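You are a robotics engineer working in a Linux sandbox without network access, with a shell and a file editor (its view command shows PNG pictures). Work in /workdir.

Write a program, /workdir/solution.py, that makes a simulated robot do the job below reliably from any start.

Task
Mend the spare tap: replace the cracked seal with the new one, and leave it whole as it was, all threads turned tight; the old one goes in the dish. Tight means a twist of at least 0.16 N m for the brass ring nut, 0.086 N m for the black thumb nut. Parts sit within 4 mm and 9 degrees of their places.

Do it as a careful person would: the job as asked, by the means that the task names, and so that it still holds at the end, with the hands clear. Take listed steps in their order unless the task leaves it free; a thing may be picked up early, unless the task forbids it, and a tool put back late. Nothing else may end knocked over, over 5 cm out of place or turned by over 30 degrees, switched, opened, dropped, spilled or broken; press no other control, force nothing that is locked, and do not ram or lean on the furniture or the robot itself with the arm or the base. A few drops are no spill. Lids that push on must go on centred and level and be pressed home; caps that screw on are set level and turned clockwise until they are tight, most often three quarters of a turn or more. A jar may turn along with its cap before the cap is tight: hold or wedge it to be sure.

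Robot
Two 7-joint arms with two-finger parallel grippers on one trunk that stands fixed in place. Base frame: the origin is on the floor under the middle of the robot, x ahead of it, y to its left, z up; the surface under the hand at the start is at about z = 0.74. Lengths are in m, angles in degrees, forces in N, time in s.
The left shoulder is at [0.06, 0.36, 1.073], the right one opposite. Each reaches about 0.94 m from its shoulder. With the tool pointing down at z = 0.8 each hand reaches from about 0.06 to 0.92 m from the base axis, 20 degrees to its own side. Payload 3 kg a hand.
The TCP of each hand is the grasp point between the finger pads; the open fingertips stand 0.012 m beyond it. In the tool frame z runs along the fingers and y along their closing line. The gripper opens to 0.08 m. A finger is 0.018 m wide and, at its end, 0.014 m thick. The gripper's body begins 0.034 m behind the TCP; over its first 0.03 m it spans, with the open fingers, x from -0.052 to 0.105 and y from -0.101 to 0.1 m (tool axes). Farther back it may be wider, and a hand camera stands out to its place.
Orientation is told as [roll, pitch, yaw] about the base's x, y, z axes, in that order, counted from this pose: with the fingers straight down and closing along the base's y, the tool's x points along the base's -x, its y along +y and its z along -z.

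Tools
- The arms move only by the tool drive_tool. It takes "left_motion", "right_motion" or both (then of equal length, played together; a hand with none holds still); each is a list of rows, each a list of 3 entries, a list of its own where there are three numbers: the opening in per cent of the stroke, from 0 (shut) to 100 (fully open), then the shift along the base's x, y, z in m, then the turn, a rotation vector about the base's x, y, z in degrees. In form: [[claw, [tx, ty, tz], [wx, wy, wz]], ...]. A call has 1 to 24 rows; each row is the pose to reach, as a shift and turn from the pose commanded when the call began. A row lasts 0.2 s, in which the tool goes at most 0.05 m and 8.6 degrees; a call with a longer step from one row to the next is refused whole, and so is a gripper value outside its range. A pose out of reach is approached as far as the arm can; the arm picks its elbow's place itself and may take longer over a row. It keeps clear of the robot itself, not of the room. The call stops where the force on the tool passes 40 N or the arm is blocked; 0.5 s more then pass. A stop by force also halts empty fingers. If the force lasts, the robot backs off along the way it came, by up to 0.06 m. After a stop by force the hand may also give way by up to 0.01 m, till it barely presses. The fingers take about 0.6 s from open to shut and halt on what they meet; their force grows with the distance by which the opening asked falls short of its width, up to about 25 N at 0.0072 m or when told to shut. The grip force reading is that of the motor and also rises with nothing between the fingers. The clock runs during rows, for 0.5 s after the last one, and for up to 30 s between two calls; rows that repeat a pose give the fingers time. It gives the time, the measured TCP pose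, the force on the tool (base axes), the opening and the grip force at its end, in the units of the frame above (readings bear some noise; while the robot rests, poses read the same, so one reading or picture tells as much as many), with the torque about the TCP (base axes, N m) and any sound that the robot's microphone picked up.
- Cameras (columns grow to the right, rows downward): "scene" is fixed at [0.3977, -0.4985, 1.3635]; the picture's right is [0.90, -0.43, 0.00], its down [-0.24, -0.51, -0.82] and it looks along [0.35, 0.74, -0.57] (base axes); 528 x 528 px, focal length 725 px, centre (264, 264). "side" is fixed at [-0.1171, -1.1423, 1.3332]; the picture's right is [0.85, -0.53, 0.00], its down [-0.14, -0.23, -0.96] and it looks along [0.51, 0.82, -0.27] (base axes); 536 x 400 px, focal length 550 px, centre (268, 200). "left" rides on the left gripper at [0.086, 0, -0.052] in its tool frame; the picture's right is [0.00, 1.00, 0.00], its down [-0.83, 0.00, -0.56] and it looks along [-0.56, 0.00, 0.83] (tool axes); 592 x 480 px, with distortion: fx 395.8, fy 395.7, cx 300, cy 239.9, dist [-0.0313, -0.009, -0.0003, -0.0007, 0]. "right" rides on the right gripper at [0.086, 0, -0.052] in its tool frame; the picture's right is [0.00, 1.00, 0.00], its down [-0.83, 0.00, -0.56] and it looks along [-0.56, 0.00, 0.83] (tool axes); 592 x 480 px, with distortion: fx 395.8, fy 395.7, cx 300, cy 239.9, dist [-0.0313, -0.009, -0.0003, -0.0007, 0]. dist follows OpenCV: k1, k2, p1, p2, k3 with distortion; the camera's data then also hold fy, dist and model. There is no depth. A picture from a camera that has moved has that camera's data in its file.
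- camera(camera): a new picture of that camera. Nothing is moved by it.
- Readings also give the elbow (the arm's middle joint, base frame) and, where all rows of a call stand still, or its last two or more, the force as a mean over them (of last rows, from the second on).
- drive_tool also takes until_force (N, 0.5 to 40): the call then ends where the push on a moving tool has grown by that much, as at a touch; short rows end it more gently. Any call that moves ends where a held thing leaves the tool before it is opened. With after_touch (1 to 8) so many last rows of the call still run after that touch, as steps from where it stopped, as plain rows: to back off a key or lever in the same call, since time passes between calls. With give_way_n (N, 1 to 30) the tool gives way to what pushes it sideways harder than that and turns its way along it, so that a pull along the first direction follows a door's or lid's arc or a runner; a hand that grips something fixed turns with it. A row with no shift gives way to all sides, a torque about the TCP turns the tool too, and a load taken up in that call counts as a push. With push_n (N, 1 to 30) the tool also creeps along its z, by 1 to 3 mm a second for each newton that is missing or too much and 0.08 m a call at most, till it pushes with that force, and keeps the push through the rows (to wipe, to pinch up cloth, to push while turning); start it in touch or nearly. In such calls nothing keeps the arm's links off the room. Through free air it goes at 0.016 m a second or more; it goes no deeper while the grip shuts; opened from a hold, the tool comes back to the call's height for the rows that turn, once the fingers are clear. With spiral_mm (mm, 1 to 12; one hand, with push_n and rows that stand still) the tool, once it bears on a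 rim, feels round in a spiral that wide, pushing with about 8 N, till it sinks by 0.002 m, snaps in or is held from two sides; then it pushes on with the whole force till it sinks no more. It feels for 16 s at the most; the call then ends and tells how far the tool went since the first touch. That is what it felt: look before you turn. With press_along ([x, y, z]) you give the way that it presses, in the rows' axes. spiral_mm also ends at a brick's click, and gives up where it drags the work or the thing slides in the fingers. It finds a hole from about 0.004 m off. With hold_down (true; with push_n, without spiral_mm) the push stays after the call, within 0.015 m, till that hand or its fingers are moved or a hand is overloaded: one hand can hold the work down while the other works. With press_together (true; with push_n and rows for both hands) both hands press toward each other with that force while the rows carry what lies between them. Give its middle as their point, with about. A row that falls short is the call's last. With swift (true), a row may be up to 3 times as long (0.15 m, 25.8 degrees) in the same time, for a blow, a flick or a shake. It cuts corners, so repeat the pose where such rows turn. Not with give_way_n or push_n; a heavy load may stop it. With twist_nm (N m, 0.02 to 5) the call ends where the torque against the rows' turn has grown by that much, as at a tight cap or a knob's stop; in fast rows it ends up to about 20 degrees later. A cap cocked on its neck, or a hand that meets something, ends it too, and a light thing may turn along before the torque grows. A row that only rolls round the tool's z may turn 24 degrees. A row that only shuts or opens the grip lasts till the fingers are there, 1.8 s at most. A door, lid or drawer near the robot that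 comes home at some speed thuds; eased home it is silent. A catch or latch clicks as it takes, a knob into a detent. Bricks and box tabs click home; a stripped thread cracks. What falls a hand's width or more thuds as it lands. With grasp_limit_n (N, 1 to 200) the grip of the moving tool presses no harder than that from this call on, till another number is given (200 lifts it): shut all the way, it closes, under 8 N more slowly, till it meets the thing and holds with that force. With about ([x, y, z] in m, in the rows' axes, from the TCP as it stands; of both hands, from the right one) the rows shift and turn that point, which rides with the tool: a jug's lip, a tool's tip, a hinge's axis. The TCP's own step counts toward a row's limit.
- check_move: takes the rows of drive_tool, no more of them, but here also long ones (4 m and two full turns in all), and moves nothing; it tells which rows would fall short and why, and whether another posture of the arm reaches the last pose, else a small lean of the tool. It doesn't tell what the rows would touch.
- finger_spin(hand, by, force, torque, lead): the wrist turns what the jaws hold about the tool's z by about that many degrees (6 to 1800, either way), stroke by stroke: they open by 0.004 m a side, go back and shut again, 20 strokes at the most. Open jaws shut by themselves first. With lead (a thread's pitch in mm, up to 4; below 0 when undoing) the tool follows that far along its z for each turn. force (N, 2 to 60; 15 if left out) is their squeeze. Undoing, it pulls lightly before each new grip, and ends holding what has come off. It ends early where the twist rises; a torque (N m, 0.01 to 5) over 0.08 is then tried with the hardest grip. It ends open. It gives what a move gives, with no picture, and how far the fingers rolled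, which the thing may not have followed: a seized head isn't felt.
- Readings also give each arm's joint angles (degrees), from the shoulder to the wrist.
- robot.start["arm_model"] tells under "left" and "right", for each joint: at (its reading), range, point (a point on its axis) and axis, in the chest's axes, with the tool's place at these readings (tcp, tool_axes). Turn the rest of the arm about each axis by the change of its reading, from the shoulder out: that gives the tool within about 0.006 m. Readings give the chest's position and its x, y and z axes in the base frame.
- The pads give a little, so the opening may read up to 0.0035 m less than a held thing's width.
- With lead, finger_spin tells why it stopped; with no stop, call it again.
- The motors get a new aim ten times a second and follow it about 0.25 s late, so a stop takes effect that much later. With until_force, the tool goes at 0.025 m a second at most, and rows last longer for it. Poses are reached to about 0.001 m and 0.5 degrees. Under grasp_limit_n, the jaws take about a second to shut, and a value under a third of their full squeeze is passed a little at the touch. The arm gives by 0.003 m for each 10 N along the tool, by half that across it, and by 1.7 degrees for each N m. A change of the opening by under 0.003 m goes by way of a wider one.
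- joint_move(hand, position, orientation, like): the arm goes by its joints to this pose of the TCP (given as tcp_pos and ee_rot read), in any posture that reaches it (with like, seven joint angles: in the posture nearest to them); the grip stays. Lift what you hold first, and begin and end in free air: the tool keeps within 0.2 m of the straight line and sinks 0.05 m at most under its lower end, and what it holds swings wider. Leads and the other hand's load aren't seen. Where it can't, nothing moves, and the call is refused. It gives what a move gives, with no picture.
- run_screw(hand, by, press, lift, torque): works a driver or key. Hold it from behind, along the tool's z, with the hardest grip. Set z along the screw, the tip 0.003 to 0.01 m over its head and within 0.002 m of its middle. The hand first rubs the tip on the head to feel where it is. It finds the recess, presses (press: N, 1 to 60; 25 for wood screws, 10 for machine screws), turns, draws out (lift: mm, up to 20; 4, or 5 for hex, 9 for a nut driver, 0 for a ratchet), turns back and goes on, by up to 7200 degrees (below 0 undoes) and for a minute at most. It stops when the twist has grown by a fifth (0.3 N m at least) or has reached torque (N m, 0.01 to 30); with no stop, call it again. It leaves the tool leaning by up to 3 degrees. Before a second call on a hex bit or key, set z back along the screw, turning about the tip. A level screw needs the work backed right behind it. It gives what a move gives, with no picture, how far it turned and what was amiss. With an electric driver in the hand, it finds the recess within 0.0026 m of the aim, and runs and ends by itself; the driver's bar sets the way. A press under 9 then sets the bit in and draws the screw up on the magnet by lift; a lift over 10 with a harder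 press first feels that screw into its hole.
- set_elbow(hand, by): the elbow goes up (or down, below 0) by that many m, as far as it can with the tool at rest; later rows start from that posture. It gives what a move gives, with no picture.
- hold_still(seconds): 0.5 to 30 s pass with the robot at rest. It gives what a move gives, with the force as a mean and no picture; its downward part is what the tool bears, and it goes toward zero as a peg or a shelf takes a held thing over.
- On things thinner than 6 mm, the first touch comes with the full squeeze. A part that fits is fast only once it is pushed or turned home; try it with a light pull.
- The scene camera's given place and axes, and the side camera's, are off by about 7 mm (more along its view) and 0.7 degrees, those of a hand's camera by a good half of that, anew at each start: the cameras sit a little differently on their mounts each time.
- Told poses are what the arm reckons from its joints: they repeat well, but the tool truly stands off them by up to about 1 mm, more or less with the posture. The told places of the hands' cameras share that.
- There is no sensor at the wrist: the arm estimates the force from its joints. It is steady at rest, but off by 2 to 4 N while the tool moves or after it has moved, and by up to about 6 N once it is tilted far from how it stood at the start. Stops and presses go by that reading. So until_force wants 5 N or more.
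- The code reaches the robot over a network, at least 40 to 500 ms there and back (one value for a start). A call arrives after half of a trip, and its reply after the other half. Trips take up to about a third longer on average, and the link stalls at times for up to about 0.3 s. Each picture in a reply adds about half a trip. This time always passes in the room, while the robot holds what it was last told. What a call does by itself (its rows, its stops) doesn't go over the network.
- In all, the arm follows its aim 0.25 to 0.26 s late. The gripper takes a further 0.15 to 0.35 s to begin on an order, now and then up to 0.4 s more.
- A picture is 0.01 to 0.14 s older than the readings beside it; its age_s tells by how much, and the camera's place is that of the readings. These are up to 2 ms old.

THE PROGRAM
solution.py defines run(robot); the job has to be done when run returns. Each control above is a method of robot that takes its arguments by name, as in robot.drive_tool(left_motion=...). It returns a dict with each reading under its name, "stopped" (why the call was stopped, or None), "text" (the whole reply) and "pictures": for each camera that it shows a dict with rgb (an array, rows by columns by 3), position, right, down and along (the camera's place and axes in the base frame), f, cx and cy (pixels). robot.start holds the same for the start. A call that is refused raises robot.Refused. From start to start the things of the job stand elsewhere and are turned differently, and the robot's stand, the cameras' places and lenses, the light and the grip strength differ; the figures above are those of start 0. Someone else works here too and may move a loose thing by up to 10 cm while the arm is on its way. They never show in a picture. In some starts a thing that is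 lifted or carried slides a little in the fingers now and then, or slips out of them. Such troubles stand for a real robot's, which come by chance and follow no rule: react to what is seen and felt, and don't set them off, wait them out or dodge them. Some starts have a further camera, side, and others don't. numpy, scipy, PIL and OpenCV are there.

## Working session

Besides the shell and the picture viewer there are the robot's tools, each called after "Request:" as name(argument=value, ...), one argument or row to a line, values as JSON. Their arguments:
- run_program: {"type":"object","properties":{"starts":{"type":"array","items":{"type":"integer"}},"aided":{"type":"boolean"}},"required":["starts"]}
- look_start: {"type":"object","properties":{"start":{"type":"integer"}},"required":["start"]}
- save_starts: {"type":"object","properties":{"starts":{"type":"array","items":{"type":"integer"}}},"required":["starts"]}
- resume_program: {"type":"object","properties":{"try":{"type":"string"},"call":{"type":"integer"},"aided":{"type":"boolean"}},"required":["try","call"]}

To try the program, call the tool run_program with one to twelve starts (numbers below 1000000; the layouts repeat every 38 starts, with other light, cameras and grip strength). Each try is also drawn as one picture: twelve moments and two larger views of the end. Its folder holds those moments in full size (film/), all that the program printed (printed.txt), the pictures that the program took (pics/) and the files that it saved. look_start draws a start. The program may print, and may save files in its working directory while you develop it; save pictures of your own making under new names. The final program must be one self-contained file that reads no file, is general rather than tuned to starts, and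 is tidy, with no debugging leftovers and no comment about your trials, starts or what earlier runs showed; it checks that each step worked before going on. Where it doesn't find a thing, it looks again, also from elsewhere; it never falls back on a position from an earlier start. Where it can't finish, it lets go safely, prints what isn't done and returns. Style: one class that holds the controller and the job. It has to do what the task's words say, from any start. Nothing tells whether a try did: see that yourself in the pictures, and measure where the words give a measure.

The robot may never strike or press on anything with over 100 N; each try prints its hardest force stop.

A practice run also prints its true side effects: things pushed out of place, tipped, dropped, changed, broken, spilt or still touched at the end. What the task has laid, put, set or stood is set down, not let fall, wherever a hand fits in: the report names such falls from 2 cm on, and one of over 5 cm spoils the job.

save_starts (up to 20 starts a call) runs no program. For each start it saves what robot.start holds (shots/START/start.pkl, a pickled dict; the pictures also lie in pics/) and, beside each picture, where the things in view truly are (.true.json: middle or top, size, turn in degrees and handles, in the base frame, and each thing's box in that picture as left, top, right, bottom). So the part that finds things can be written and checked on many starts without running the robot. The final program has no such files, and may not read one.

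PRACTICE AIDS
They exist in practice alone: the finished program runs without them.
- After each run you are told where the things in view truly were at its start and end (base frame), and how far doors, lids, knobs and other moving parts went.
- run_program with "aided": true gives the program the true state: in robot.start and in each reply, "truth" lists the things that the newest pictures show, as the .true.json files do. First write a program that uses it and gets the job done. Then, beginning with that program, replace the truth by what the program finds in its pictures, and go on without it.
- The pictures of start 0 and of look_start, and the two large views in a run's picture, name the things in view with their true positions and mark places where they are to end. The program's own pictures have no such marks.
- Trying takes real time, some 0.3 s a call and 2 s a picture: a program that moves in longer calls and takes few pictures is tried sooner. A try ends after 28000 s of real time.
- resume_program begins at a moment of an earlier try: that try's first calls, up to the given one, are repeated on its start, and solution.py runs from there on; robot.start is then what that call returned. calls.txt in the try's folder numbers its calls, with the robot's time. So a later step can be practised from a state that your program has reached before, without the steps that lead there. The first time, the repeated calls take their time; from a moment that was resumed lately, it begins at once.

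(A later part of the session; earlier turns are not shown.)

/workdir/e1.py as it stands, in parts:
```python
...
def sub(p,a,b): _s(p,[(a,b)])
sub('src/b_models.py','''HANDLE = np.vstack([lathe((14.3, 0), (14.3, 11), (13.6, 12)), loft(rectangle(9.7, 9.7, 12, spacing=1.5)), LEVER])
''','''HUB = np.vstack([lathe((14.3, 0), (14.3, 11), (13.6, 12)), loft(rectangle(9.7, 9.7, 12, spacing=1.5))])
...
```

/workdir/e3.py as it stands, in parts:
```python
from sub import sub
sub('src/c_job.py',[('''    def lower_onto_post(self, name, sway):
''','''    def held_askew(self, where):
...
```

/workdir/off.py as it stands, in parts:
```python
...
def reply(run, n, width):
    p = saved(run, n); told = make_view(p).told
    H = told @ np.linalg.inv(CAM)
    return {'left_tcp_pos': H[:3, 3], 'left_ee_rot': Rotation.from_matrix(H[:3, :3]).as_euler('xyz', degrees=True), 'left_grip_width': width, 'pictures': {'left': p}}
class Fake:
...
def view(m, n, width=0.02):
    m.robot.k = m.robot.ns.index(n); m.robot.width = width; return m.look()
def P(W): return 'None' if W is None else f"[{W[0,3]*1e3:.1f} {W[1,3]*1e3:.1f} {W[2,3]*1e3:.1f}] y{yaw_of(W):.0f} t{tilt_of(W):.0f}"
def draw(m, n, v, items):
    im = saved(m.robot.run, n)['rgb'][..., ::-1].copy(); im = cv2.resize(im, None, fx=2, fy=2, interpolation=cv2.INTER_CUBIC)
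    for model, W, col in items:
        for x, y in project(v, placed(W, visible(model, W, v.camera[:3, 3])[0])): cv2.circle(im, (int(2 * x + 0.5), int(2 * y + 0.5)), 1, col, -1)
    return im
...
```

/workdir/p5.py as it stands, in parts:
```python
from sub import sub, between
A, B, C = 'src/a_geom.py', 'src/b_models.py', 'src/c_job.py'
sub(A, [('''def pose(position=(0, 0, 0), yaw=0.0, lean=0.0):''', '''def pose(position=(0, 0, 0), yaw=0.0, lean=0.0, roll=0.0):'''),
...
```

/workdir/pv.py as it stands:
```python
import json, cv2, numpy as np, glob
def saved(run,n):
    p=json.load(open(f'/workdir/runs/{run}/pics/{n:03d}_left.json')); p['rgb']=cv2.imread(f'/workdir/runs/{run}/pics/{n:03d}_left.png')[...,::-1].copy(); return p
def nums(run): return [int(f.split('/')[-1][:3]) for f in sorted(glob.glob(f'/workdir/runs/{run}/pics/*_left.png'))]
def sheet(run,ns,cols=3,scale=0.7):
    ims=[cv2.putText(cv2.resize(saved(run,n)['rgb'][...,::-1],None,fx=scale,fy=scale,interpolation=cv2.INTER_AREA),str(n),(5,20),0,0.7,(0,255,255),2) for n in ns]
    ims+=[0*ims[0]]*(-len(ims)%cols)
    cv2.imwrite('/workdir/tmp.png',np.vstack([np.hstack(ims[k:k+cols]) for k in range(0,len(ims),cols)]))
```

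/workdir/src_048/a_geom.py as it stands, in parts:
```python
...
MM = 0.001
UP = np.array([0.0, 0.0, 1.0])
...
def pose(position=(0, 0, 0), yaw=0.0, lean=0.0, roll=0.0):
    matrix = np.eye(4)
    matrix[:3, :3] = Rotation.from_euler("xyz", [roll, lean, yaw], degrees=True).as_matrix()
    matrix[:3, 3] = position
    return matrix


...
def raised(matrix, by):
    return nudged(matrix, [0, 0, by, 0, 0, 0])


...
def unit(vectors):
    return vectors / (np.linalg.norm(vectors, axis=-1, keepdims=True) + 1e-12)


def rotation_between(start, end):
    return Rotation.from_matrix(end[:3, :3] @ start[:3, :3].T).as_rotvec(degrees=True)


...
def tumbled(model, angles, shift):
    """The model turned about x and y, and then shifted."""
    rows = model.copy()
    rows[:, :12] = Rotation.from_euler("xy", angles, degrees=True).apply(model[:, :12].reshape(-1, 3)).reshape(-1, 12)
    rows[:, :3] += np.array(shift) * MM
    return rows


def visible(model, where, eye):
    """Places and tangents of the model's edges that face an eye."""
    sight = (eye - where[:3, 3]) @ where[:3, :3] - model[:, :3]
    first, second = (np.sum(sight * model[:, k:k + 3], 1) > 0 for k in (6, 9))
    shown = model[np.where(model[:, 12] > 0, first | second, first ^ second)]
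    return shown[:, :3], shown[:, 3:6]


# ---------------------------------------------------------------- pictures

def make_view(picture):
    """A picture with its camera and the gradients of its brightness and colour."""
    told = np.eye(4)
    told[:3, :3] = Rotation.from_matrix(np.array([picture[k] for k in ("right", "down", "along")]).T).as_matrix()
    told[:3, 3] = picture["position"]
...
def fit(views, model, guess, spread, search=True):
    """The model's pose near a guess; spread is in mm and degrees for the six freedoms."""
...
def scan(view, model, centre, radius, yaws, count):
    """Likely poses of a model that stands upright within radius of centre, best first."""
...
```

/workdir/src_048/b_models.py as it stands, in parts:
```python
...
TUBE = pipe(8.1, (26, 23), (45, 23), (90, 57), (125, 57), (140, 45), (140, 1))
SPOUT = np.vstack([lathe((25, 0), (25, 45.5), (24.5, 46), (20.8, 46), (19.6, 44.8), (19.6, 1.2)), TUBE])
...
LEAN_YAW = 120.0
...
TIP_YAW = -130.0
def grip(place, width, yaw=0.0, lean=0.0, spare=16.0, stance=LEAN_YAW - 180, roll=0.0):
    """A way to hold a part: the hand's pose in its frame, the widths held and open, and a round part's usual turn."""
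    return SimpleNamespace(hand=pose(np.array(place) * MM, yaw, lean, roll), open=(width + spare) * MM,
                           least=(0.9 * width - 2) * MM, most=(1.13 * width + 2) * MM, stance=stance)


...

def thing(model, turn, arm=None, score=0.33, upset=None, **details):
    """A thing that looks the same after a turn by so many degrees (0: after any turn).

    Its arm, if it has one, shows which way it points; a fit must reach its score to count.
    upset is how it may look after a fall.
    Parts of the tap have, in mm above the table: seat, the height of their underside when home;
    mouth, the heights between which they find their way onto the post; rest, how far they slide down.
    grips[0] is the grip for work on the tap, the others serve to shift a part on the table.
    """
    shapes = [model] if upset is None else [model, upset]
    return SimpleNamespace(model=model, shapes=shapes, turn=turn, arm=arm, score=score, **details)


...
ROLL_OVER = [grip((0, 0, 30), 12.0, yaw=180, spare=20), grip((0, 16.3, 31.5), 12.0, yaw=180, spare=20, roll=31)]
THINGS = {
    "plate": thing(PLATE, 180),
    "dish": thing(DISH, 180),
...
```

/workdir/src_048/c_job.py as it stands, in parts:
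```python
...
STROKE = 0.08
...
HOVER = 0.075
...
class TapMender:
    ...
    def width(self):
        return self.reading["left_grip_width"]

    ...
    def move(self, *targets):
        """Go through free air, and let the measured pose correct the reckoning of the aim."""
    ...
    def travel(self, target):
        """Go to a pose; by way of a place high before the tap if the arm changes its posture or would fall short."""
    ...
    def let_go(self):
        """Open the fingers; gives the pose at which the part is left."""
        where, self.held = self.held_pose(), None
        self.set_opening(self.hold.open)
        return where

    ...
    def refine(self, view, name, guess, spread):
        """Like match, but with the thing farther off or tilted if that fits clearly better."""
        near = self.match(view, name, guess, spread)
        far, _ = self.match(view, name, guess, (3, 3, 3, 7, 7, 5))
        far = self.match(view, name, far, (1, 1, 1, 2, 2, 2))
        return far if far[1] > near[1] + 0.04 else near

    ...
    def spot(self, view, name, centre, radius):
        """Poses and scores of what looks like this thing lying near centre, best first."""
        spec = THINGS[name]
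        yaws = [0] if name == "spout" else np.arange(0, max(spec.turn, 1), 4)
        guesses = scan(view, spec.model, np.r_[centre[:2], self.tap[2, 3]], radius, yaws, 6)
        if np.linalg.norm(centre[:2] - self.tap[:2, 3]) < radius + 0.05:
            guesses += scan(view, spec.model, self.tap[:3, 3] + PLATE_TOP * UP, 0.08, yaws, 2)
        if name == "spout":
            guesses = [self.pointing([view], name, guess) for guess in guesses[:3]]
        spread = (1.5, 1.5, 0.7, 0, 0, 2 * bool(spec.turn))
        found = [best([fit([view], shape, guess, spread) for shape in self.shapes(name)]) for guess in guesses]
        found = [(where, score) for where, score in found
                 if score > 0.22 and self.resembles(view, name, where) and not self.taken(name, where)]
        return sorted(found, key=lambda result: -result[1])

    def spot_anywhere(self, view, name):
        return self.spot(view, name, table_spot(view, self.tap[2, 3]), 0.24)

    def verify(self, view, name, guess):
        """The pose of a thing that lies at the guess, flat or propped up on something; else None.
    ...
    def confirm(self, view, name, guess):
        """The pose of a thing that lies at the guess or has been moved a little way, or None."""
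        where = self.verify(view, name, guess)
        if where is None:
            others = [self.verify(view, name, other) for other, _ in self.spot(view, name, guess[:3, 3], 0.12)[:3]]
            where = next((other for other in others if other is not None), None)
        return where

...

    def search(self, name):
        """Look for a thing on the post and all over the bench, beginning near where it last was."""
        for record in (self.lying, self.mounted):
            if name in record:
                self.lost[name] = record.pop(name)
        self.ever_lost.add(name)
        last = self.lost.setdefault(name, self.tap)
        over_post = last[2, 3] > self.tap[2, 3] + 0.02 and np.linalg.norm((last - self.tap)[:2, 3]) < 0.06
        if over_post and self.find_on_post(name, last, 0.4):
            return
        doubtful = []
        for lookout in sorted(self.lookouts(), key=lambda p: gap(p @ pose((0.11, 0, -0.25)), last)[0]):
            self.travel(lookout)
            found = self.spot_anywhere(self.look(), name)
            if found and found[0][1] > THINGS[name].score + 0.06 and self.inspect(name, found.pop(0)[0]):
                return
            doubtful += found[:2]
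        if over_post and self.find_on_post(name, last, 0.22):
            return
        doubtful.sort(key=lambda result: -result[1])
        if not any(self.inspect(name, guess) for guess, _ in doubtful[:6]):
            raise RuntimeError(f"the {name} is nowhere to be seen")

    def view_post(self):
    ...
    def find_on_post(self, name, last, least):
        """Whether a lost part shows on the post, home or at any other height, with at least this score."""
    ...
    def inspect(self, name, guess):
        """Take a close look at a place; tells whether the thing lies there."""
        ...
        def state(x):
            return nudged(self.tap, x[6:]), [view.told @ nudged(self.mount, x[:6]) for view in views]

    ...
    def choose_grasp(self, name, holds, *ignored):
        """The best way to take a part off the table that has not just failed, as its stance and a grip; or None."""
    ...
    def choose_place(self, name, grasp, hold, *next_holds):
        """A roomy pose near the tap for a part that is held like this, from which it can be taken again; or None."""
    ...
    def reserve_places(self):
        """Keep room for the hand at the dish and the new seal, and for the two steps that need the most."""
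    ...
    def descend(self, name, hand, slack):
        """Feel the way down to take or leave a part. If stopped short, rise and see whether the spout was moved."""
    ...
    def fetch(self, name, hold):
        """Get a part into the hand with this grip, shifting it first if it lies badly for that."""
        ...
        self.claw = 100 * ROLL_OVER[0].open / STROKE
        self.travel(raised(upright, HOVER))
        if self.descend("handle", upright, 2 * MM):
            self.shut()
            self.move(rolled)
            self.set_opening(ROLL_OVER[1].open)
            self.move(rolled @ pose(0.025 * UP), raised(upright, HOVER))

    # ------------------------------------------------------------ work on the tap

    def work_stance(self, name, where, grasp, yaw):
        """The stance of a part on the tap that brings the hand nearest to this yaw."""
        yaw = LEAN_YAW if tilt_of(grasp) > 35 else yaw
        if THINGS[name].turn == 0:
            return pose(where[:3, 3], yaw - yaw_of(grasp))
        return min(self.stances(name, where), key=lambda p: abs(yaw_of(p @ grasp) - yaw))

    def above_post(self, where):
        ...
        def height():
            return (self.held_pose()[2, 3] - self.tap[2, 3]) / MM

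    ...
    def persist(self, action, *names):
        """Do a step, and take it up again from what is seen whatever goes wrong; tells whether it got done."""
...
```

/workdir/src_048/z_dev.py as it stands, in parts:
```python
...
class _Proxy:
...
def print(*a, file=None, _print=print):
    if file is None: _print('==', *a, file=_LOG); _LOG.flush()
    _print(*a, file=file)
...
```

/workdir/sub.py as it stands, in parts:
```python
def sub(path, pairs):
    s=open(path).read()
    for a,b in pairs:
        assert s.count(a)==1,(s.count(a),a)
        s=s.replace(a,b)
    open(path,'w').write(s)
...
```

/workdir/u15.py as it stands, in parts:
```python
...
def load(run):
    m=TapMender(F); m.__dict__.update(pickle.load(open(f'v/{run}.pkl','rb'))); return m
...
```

```bash
cd /workdir && cat > u28.py <<'E'
from off import *
from pv import *
run='048_start349'; ns=nums(run); cams=[l.split() for l in open(f'runs/{run}/calls.txt') if 'camera' in l]
for k,n in enumerate(ns):
    r=reply(run,n,0)
    if 24<=k<=42: print(n,'call',cams[k-1][0],np.round(r['left_tcp_pos']*1e3),np.round(r['left_ee_rot']))
ims=[saved(run,n)['rgb'] for n in ns[28:36]]+[saved('048_start348',nums('048_start348')[-3])['rgb']]
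ims=[cv2.putText(cv2.resize(i[...,::-1],None,fx=0.7,fy=0.7,interpolation=cv2.INTER_AREA),str(n),(5,20),0,0.7,(0,255,255),2) for i,n in zip(ims,ns[28:36]+['348'])]
cv2.imwrite('v/a.png',np.vstack([np.hstack(ims[k:k+3]) for k in (0,3,6)]))
E
python3 u28.py; sed -n 1,82p src/y_swing.py | cut -c1-200 | head -50
```

```text
106 call 87 [797. 115. 910.] [ -0.  -1. -84.]
116 call 96 [627. 254. 789.] [  0.  -1. -20.]
121 call 101 [627. 254. 830.] [ -0.   0. -22.]
123 call 103 [766.  69. 928.] [  -0.   -0. -125.]
133 call 112 [ 608.  204. 1032.] [-0. -1. -0.]
135 call 114 [708. 334. 991.] [ -0.  -0. -90.]
138 call 116 [708. 114. 992.] [   0.   -0. -180.]
141 call 119 [ 628.   14. 1001.] [ 0. -0. -0.]
143 call 121 [707.  44. 991.] [ -0.  -0. -90.]
146 call 123 [ 627.  394. 1001.] [-0. -0. -0.]
148 call 125 [747. 373. 991.] [-0. -0. -0.]
150 call 127 [721.  70. 911.] [  0.  -0. -23.]
152 call 129 [709.  73. 911.] [  0.  -0. -24.]
156 call 133 [ 607.  204. 1031.] [-0. -1.  0.]
159 call 135 [707. 334. 991.] [  0.  -0. -90.]
161 call 137 [708. 114. 991.] [  -0.   -0. -180.]
164 call 140 [ 628.   13. 1001.] [-0. -1. -0.]
166 call 142 [708.  44. 991.] [ -0.  -0. -90.]
168 call 144 [ 627.  394. 1001.] [-0. -0. -0.]


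def _band(m, tag):
    name = 'handle'
    m.fetch(name, HANDLE_GRIPS[0])
    m.travel(m.above_post(m.work_stance(name, m.home[name], m.grasp, 0)) @ m.grasp)
    view = m.look(); ok = m.measure_grasp(view)
    value = np.ptp(sample(view.colour, project(view, placed(m.held_pose(), LEVER_ROOT)))[..., 0], axis=1).mean()
    _l('>> BAND', tag, ok, round(float(value), 3), 'faint', round(view.faint, 3), 'call', m.robot.n)
    return m.shows_underside(view)


def _resumed(p, m):
    import base64, zlib
    m.__dict__.update(_pk.loads(zlib.decompress(base64.b64decode(_STATE))))
    m.ground = cKDTree(m.ground)
    m.claw = 100 * m.width() / STROKE
    m.reserve_places()
    m.mounted.pop('thumb nut'); m.lying['thumb nut'] = pose((0.745, 0.276, 0.74))
    m.lost['handle'] = raised(m.mounted.pop('handle'), 0.03)
    for name in STACK[1:]:
        print('remove', name)
        if not m.persist(m.remove, name): return
    print('gather'); m.persist(m.gather)
    m.reserved.pop('seal', None)
    def right():
        if _band(m, 'resumed'):
            m.swing_over(); _band(m, 'after')
        m.park()
    m.persist(right)


def run(robot):
    p = _Proxy(robot); m = TapMender(p)
    if robot.start['time'] > 10: return _resumed(p, m)
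    rng = np.random.default_rng(int(p.start['pictures']['scene']['rgb'].sum()) % 100000)
    m.move_right_hand_aside()
    if not m.persist(m.survey): return
    m.reserve_places()
    if not m.persist(m.remove, 'thumb nut'): return
    def attempt(tag, f):
        n0 = p.n
        try:
            f(); _l('>> DONE', tag, 'calls', n0, p.n)
        except Exception as e:
            _l('>> FAIL', tag, repr(e), 'calls', n0, p.n); m.missed.clear()
            try: m.back_off()
            except Exception as e: _l('>> BACK', repr(e))
    attempt('first', lambda: _band(m, 'up'))
    m.ever_lost.add('handle')
```

View /workdir/v/a.png

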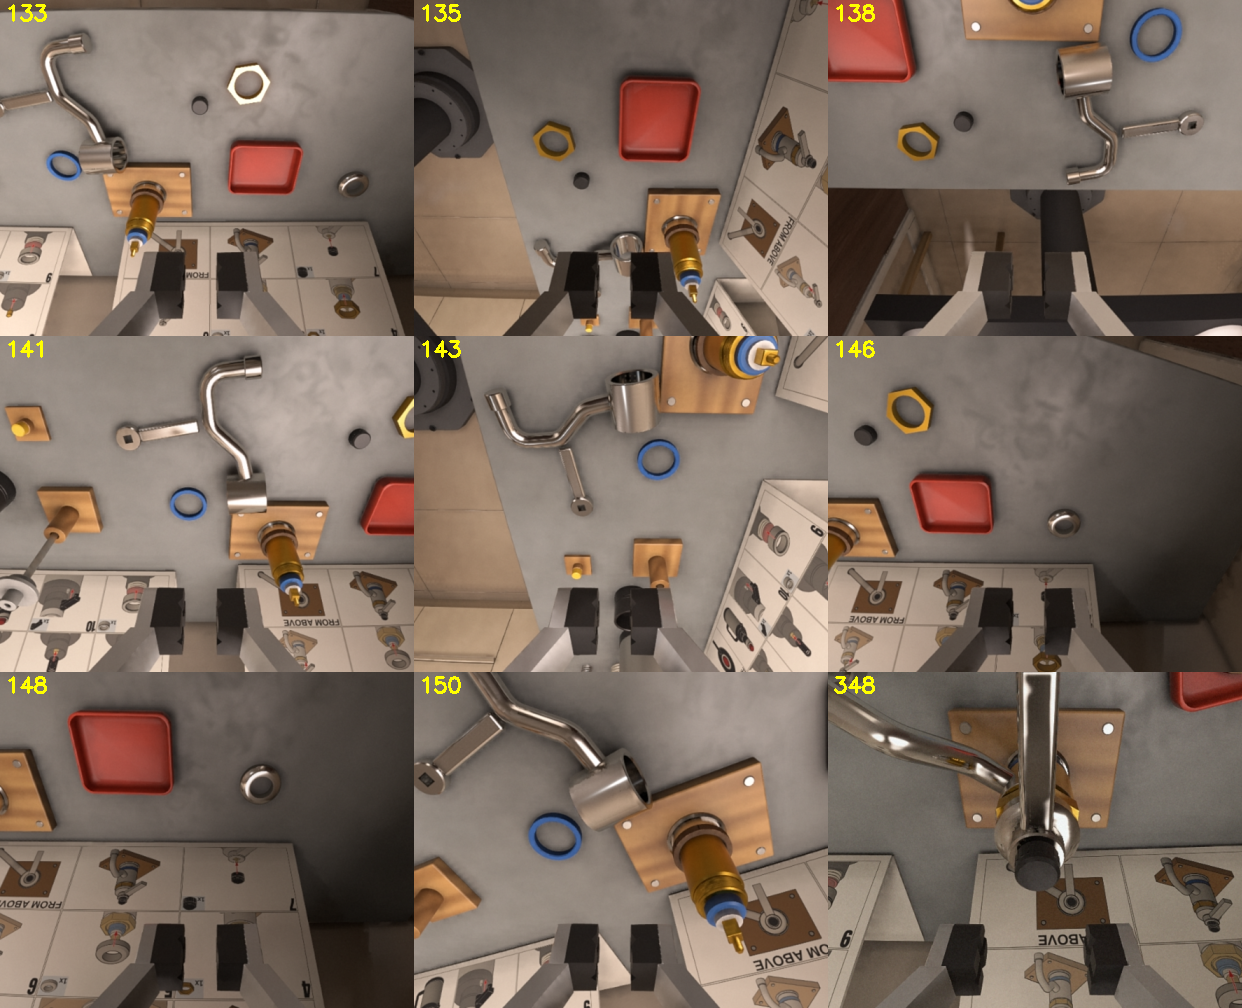

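```bash
cd /workdir && cat > e4.py <<'E'
from sub import sub
sub('src/a_geom.py',[('''def visible(model, where, eye):
    """Places and tangents of the model's edges that face an eye."""
    sight = (eye - where[:3, 3]) @ where[:3, :3] - model[:, :3]
    first, second = (np.sum(sight * model[:, k:k + 3], 1) > 0 for k in (6, 9))
    shown = model[np.where(model[:, 12] > 0, first | second, first ^ second)]
    return shown[:, :3], shown[:, 3:6]
''','''def visible(model, where, eye):
    """Places and tangents of the model's edges that face an eye."""
    sight = (eye - where[:3, 3]) @ where[:3, :3] - model[:, :3]
    first, second = (np.sum(sight * model[:, k:k + 3], 1) > 0 for k in (6, 9))
    shown = model[np.where(model[:, 12] > 0, first | second, first ^ second)]
    return shown[:, :3], shown[:, 3:6]


def plan_view(model):
    """The outline of a rounded model seen from above, as sharp edges at its mean height."""
    points, tangents = visible(model, pose(), 10 * UP)
    points[:, 2] = points[:, 2].mean()
    return np.hstack([points, unit(tangents * [1, 1, 0]), np.tile([*UP, *UP, 1], (len(points), 1))])
''')])
sub('src/b_models.py',[('''def thing(model, turn, arm=None, score=0.33, upset=None, **details):
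''','''def thing(model, turn, arm=None, score=0.33, upset=None, outline=None, **details):
'''),
('''    upset is how it may look after a fall.
''','''    upset is how it may look after a fall; an outline serves to find it if it has no level top.
'''),
('''    return SimpleNamespace(model=model, shapes=shapes, turn=turn, arm=arm, score=score, **details)
''','''    outline = model if outline is None else outline
    return SimpleNamespace(model=model, shapes=shapes, turn=turn, arm=arm, score=score, outline=outline, **details)


def toppled_spout(side):
    """The spout on its left (-1) or right (1) side.

    With grips[0] the hand has it by the top of its sleeve. righted are poses of that hand, in the
    frame of the upright spout, at which it has turned so far that it settles on its foot.
    """
    model, tube = (tumbled(part, (90 * side, 7), (-3, 23 * side, 25)) for part in (SPOUT, TUBE[TUBE[:, 0] > 60 * MM]))
    grips = [grip((0, -20.5 * side, 25), 49, yaw=90 * side, lean=-22, spare=12),
             *[grip((36, 0, 21), 16.8, yaw) for yaw in (0, 180)],
             *[grip((54, -7 * side, 19), 16.8, yaw - 37 * side) for yaw in (0, 180)],
             *[grip((0, 0, 33), 46, yaw, spare=14) for yaw in (0, 180)]]
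    righted = [grip((0, -14.7 * side, 48), 49, 90 * side, 50, 12, stance) for stance in (TIP_YAW, LEAN_YAW)]
    return thing(model, 360, tube, outline=plan_view(tube), grips=grips, righted=righted)
'''),
('''THINGS = {
''','''TOPPLED = {"spout on its left side": toppled_spout(-1), "spout on its right side": toppled_spout(1)}
THINGS = {
    **TOPPLED,
''')])
sub('src/c_job.py',[('''        guesses = scan(view, spec.model, np.r_''','''        guesses = scan(view, spec.outline, np.r_'''),
('''            guesses += scan(view, spec.model, self.tap''','''            guesses += scan(view, spec.outline, self.tap'''),
('''        spread = (1.5, 1.5, 0.7, 0, 0, 2 * bool(spec.turn))
''','''        spread = (4, 4, 0.7, 0, 0, 3) if name in TOPPLED else (1.5, 1.5, 0.7, 0, 0, 2 * bool(spec.turn))
'''),
('''    def search(self, name):
        """Look for a thing on the post and all over the bench, beginning near where it last was."""
''','''    def search(self, name):
        """Find a lost thing, and stand it up if it is the spout and has toppled."""
        if self.held not in TOPPLED and self.look_for(name):
            return
        side = self.held or next((side for side in TOPPLED if name == "spout" and self.look_for(side)), None)
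        if name != "spout" or side not in TOPPLED:
            raise RuntimeError(f"the {name} is nowhere to be seen")
        self.stand_up(side)

    def look_for(self, name):
        """Look on the post and all over the bench, beginning near where a thing last was; tells whether it shows."""
        for side in TOPPLED:
            self.lying.pop(side, None)
'''),
('''        if over_post and self.find_on_post(name, last, 0.4):
            return
''','''        over_post = over_post and name not in TOPPLED
        if over_post and self.find_on_post(name, last, 0.4):
            return True
'''),
('''self.inspect(name, found.pop(0)[0]):
                return
''','''self.inspect(name, found.pop(0)[0]):
                return True
'''),
('''        if over_post and self.find_on_post(name, last, 0.22):
            return
''','''        if over_post and self.find_on_post(name, last, 0.22):
            return True
'''),
('''        if not any(self.inspect(name, guess) for guess, _ in doubtful[:6]):
            raise RuntimeError(f"the {name} is nowhere to be seen")
''','''        return any(self.inspect(name, guess) for guess, _ in doubtful[:6])
'''),
('''    # ------------------------------------------------------------ work on the tap
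''','''    def stand_up(self, name):
        """Take the toppled spout by its sleeve, turn it nearly upright, and let it settle on a free place."""
        print("  the spout has toppled")
        self.home[name] = self.home["spout"]
        self.fetch(name, THINGS[name].grips[0])
        places = ((self.choose_place("spout", hold.hand, hold), hold) for hold in THINGS[name].righted)
        where, hold = next((place for place in places if place[0] is not None), (None, None))
        if where is None:
            raise RuntimeError("there is no room to stand the spout up")
        self.travel(raised(where @ hold.hand, HOVER))
        if not self.descend(name, where @ hold.hand, 6 * MM):
            raise RuntimeError("something is in the way of the spout")
        self.let_go()
        self.move(raised(self.aim, HOVER))
        if not self.inspect("spout", where):
            raise RuntimeError("the spout did not stay on its foot")

    # ------------------------------------------------------------ work on the tap
''')])
E
python3 e4.py && cat src/a_geom.py src/b_models.py src/c_job.py > core.py && cat > u29.py <<'E'
import sys
from off import *
m=state('048_start349')
m.mounted={'old seal':m.mounted['old seal']}
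m.lying.update({'thumb nut':pose((0.654,0.196,0.74),0),'ring nut':pose((0.625,0.255,0.74),0),'dome':pose((0.785,0.435,0.74),0),'handle':pose((0.643,-0.074,0.74),100)})
ims=[]
for n in [(133,138,141,143),(150,152,135,146)][int(sys.argv[1])]:
    v=view(m,n,0.012)
    for side in TOPPLED:
        f=m.spot_anywhere(v,side); c=m.confirm(v,side,f[0][0]) if f else None
        print(n,side,[(P(w),round(float(s),2)) for w,s in f[:2]],P(c),flush=True)
        if c is not None: ims.append(draw(m,n,v,[(THINGS[side].model,c,(0,255,0))]))
if ims: cv2.imwrite(f'v/t{sys.argv[1]}.png',cv2.resize(np.hstack(ims[:2]),None,fx=0.6,fy=0.6,interpolation=cv2.INTER_AREA))
E
python3 off.py 048_start349; python3 u29.py 0 & python3 u29.py 1; wait
```

```text
048_start349 [796.6 114.9 740.0] y0 t0 {'dish': '[749.4 286.9 740.0] y89 t0', 'new seal': '[752.1 -9.1 740.2] y0 t0'} [-0.07473756 -0.18337929 59.88144569]
133 spout on its left side [('[718.7 63.6 740.4] y-173 t0', 0.38), ('[718.7 63.5 740.4] y-173 t0', 0.38)] [718.8 63.4 740.0] y-173 t0
150 spout on its left side [] None
150 spout on its right side [] None
133 spout on its right side [] None
152 spout on its left side [] None
138 spout on its left side [('[723.6 63.6 740.1] y-169 t0', 0.31), ('[723.6 63.6 740.1] y-169 t0', 0.31)] None
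152 spout on its right side [] None
138 spout on its right side [] None
135 spout on its left side [('[819.6 68.9 755.3] y51 t0', 0.24)] None
141 spout on its left side [('[718.0 58.9 739.6] y-173 t0', 0.32), ('[718.0 59.0 739.6] y-173 t0', 0.32)] None
135 spout on its right side [] None
141 spout on its right side [] None
146 spout on its left side [] None
143 spout on its left side [('[717.9 63.8 740.3] y-173 t0', 0.34), ('[717.9 63.7 740.2] y-173 t0', 0.34)] [717.9 63.7 740.0] y-173 t0
146 spout on its right side [] None
143 spout on its right side [] None
```

View /workdir/v/t0.png

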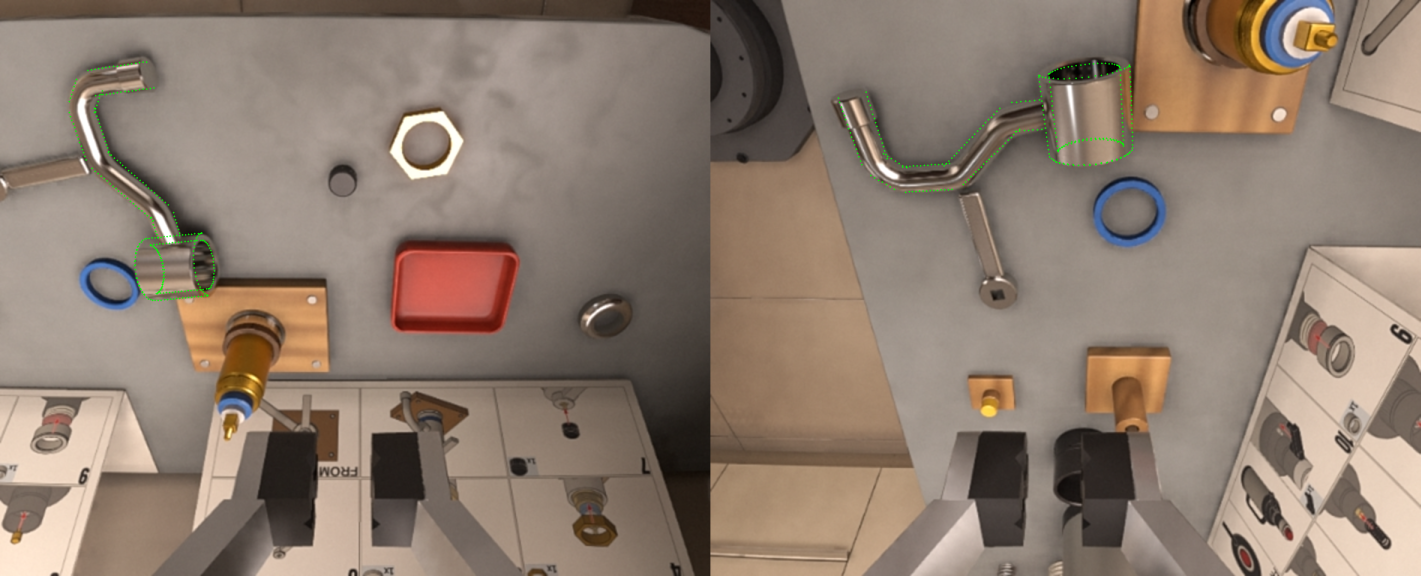

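```bash
cd /workdir && cat > u30.py <<'E'
from off import *
m=state('048_start349'); m.reserve_places()
m.mounted={'old seal':m.mounted['old seal']}
m.lying.update({'thumb nut':pose((0.654,0.196,0.74),0),'ring nut':pose((0.625,0.255,0.74),0),'dome':pose((0.785,0.435,0.74),0),'handle':pose((0.643,-0.074,0.74),100)})
m.reserved.pop('spout')
side='spout on its left side'; W=pose((0.718,0.0636,0.74),-173); T=THINGS[side]
vs={n:view(m,n,0.012) for n in (133,138,141,143,150,152)}
w,s=fit(list(vs.values()),T.model,W,(3,3,3,4,4,2)); print('joint',P(w),s,rotation_between(W,w))
for n,v in vs.items(): print(n,[round(float(fit([v],M,W,(2,2,.7,0,0,2))[1]),2) for M in (T.model,T.arm)],P(m.verify(v,side,W)), round(float(m.refine(v,side,W,(2,2,2,3,3,3))[1]),2))
m.lying[side]=W; m.home[side]=m.home['spout']
print('brink',m.brink)
for k,g in enumerate(T.grips):
    c=m.choose_grasp(side,[g]); print(k,P(W@g.hand),c is not None, 'place',P(m.choose_place(side,g.hand,g,T.grips[0])),P(m.choose_place(side,g.hand,g)))
m.lying.pop(side)
for h in T.righted: print(P(m.choose_place('spout',h.hand,h)))
E
python3 u30.py
```

```text
joint [718.5 65.4 741.0] y-171 t3 0.331702444968016 [ 2.97916866 -1.13871414  1.54941776]
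133 [0.38, 0.53] [718.7 63.5 740.0] y-173 t0 0.4
138 [0.31, 0.4] None 0.37
141 [0.32, 0.5] None 0.33
143 [0.34, 0.46] [717.9 63.7 740.0] y-173 t0 0.36
150 [0.3, 0.38] None 0.38
152 [0.32, 0.49] None 0.38
brink 0.5485780052839488
0 [720.5 43.3 765.0] y97 t22 False place [666.6 414.9 740.0] y40 t0 [666.6 414.9 740.0] y40 t0
1 [682.3 59.2 761.0] y-173 t0 True place [596.6 124.9 740.0] y-40 t0 [686.6 144.9 740.0] y-140 t0
2 [682.3 59.2 761.0] y7 t0 True place [646.6 404.9 740.0] y100 t0 [686.6 144.9 740.0] y-140 t0
3 [665.3 50.1 759.0] y-136 t0 True place [706.6 424.9 740.0] y-220 t0 [686.6 144.9 740.0] y-140 t0
4 [665.3 50.1 759.0] y44 t0 True place [646.6 404.9 740.0] y100 t0 [686.6 424.9 740.0] y-140 t0
5 [718.0 63.6 773.0] y-173 t0 False place [596.6 124.9 740.0] y-40 t0 [686.6 424.9 740.0] y-140 t0
6 [718.0 63.6 773.0] y7 t0 True place [646.6 404.9 740.0] y100 t0 [686.6 424.9 740.0] y-140 t0
[596.6 194.9 740.0] y-40 t0
[706.6 134.9 740.0] y-150 t0
```

```bash
cd /workdir && sed -i 's/return thing(model, 360, tube, outline=/return thing(model, 360, tube, score=0.28, outline=/' src/b_models.py && python3 - <<'E'
import pickle,zlib,base64,numpy as np
d=pickle.load(open('/workdir/v/048_start349.pkl','rb')); d['ground']=np.array(d['ground'].data)
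s=base64.b64encode(zlib.compress(pickle.dumps(d))).decode()
open('/workdir/src/y_topple.py','w').write(f'''
_STATE = "{s}"
def run(robot):
    import base64, zlib
    p = _Proxy(robot); m = TapMender(p)
    m.__dict__.update(_pk.loads(zlib.decompress(base64.b64decode(_STATE))))
    m.ground = cKDTree(m.ground); m.claw = 100 * m.width() / STROKE
    m.reserve_places(); m.reserved.pop('spout')
    m.mounted = {{'old seal': m.mounted['old seal']}}
    m.lying.update({{'thumb nut': pose((0.654,0.196,0.74)), 'ring nut': pose((0.625,0.255,0.74), 40), 'dome': pose((0.785,0.435,0.74)), 'handle': pose((0.643,-0.074,0.74), 80)}})
    m.lost['spout'] = raised(m.home['spout'], 0.11)
    globals()['ATTEMPTS'] = 3
    print('remove'); ok = m.persist(m.remove, 'spout')
    if ok: print('gather'); ok = m.persist(m.gather)
    print('result', ok)
''')
E
./mk.sh src/y_topple.py; python3 -c "import solution"; sed -n 104,113p runs/048_start349/calls.txt
```

```text
104 629.9 s drive_tool
105 631.8 s drive_tool
106 633.5 s drive_tool
107 639.1 s drive_tool
108 644.0 s drive_tool
109 645.9 s drive_tool
110 650.4 s drive_tool
111 655.6 s drive_tool
112 656.0 s camera
113 664.7 s drive_tool
```

Request:
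resume_program(
  try="048_start349",
  call=111,
  aided=true,
)

```text
start 349: the program ran to its end; ended at 1190 s after 188 calls; force stops 0; side effects: mt spout is still touched; picture: runs/049_start349/film.png
truly, at the start (base frame, m): new seal middle [0.75, -0.009, 0.744], turned 17.0 degrees; swivel spout middle [0.759, 0.063, 0.814], turned -125.0 degrees; chrome handle middle [0.761, 0.115, 0.858], turned -90.0 degrees; brass ring nut middle [0.795, 0.115, 0.832], turned -90.0 degrees; chrome dome middle [0.795, 0.115, 0.845], turned -90.0 degrees; black thumb nut middle [0.795, 0.115, 0.871], turned -90.0 degrees; cracked seal middle [0.795, 0.115, 0.775], turned -90.0 degrees; dish inside top [0.748, 0.287, 0.744], turned -91.0 degrees; short siphon middle [0.76, -0.17, 0.827], turned -90.0 degrees; air valve middle [0.64, -0.19, 0.756], turned -90.0 degrees; wooden valve holder middle [0.64, -0.19, 0.748], turned -90.0 degrees; neck gasket middle [0.635, -0.285, 0.747], turned -90.0 degrees; pump chamber middle [0.725, -0.27, 0.764], turned -90.0 degrees
truly, at the end (base frame, m): new seal middle [0.75, -0.009, 0.744], turned 17.0 degrees; swivel spout middle [0.637, 0.081, 0.788], turned -75.0 degrees; chrome handle middle [0.612, -0.064, 0.746], turned -95.0 degrees; brass ring nut middle [0.625, 0.255, 0.746], turned 130.0 degrees; chrome dome middle [0.785, 0.435, 0.746], turned -90.0 degrees; black thumb nut middle [0.654, 0.196, 0.747], turned -35.0 degrees; cracked seal middle [0.795, 0.115, 0.775], turned -90.0 degrees; dish inside top [0.748, 0.287, 0.744], turned -91.0 degrees; dish middle [0.748, 0.287, 0.751], turned -91.0 degrees; air valve middle [0.64, -0.19, 0.756], turned -90.0 degrees; wooden valve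 holder middle [0.64, -0.19, 0.748], turned -90.0 degrees; wooden siphon holder middle [0.76, -0.17, 0.77], turned -90.0 degrees; short siphon middle [0.76, -0.17, 0.827], turned -90.0 degrees; tap leaflet middle [0.94, 0.277, 0.883], turned -90.0 degrees; pump chamber middle [0.725, -0.27, 0.764], turned -90.0 degrees; neck gasket middle [0.635, -0.285, 0.747], turned -90.0 degrees
truly, parts that move: door lever turns from 0 (shut) to 40 (open) degrees: -0 at the start, -0 to -0 on the way, -0 at the end
remove
  the spout has toppled
  the spout on its left side cannot be got into the right grip
  the spout has toppled
  the spout on its left side cannot be got into the right grip
  the spout has toppled
  the spout on its left side cannot be got into the right grip
result False
```

```bash
cd /workdir && cp final_048.py solution.py && cmp solution.py runs/048_start354/solution.py && echo "identical to the tested file"; python3 -c "import solution; print('imports')"; grep -c "^class " solution.py; grep -n "pickle\|truth\|_l(\|[^_a-z.]open(" solution.py; awk 'length>120' solution.py | wc -l; grep -H "^  " runs/048_start3*/printed.txt | sort | uniq -c
```

```text
identical to the tested file
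imports
1
0
      1 runs/048_start340/printed.txt:  the old seal slipped out of the fingers
      1 runs/048_start344/printed.txt:  the fingers shut at 0 mm, not on the dome
      1 runs/048_start348/printed.txt:  the handle slipped out of the fingers
      1 runs/048_start349/printed.txt:  the ring nut slipped out of the fingers
      5 runs/048_start349/printed.txt:  the spout is nowhere to be seen
      1 runs/048_start349/printed.txt:  the spout slipped out of the fingers
      1 runs/048_start352/printed.txt:  the fingers shut at 0 mm, not on the new seal
      1 runs/048_start354/printed.txt:  the fingers shut at 0 mm, not on the new seal
```

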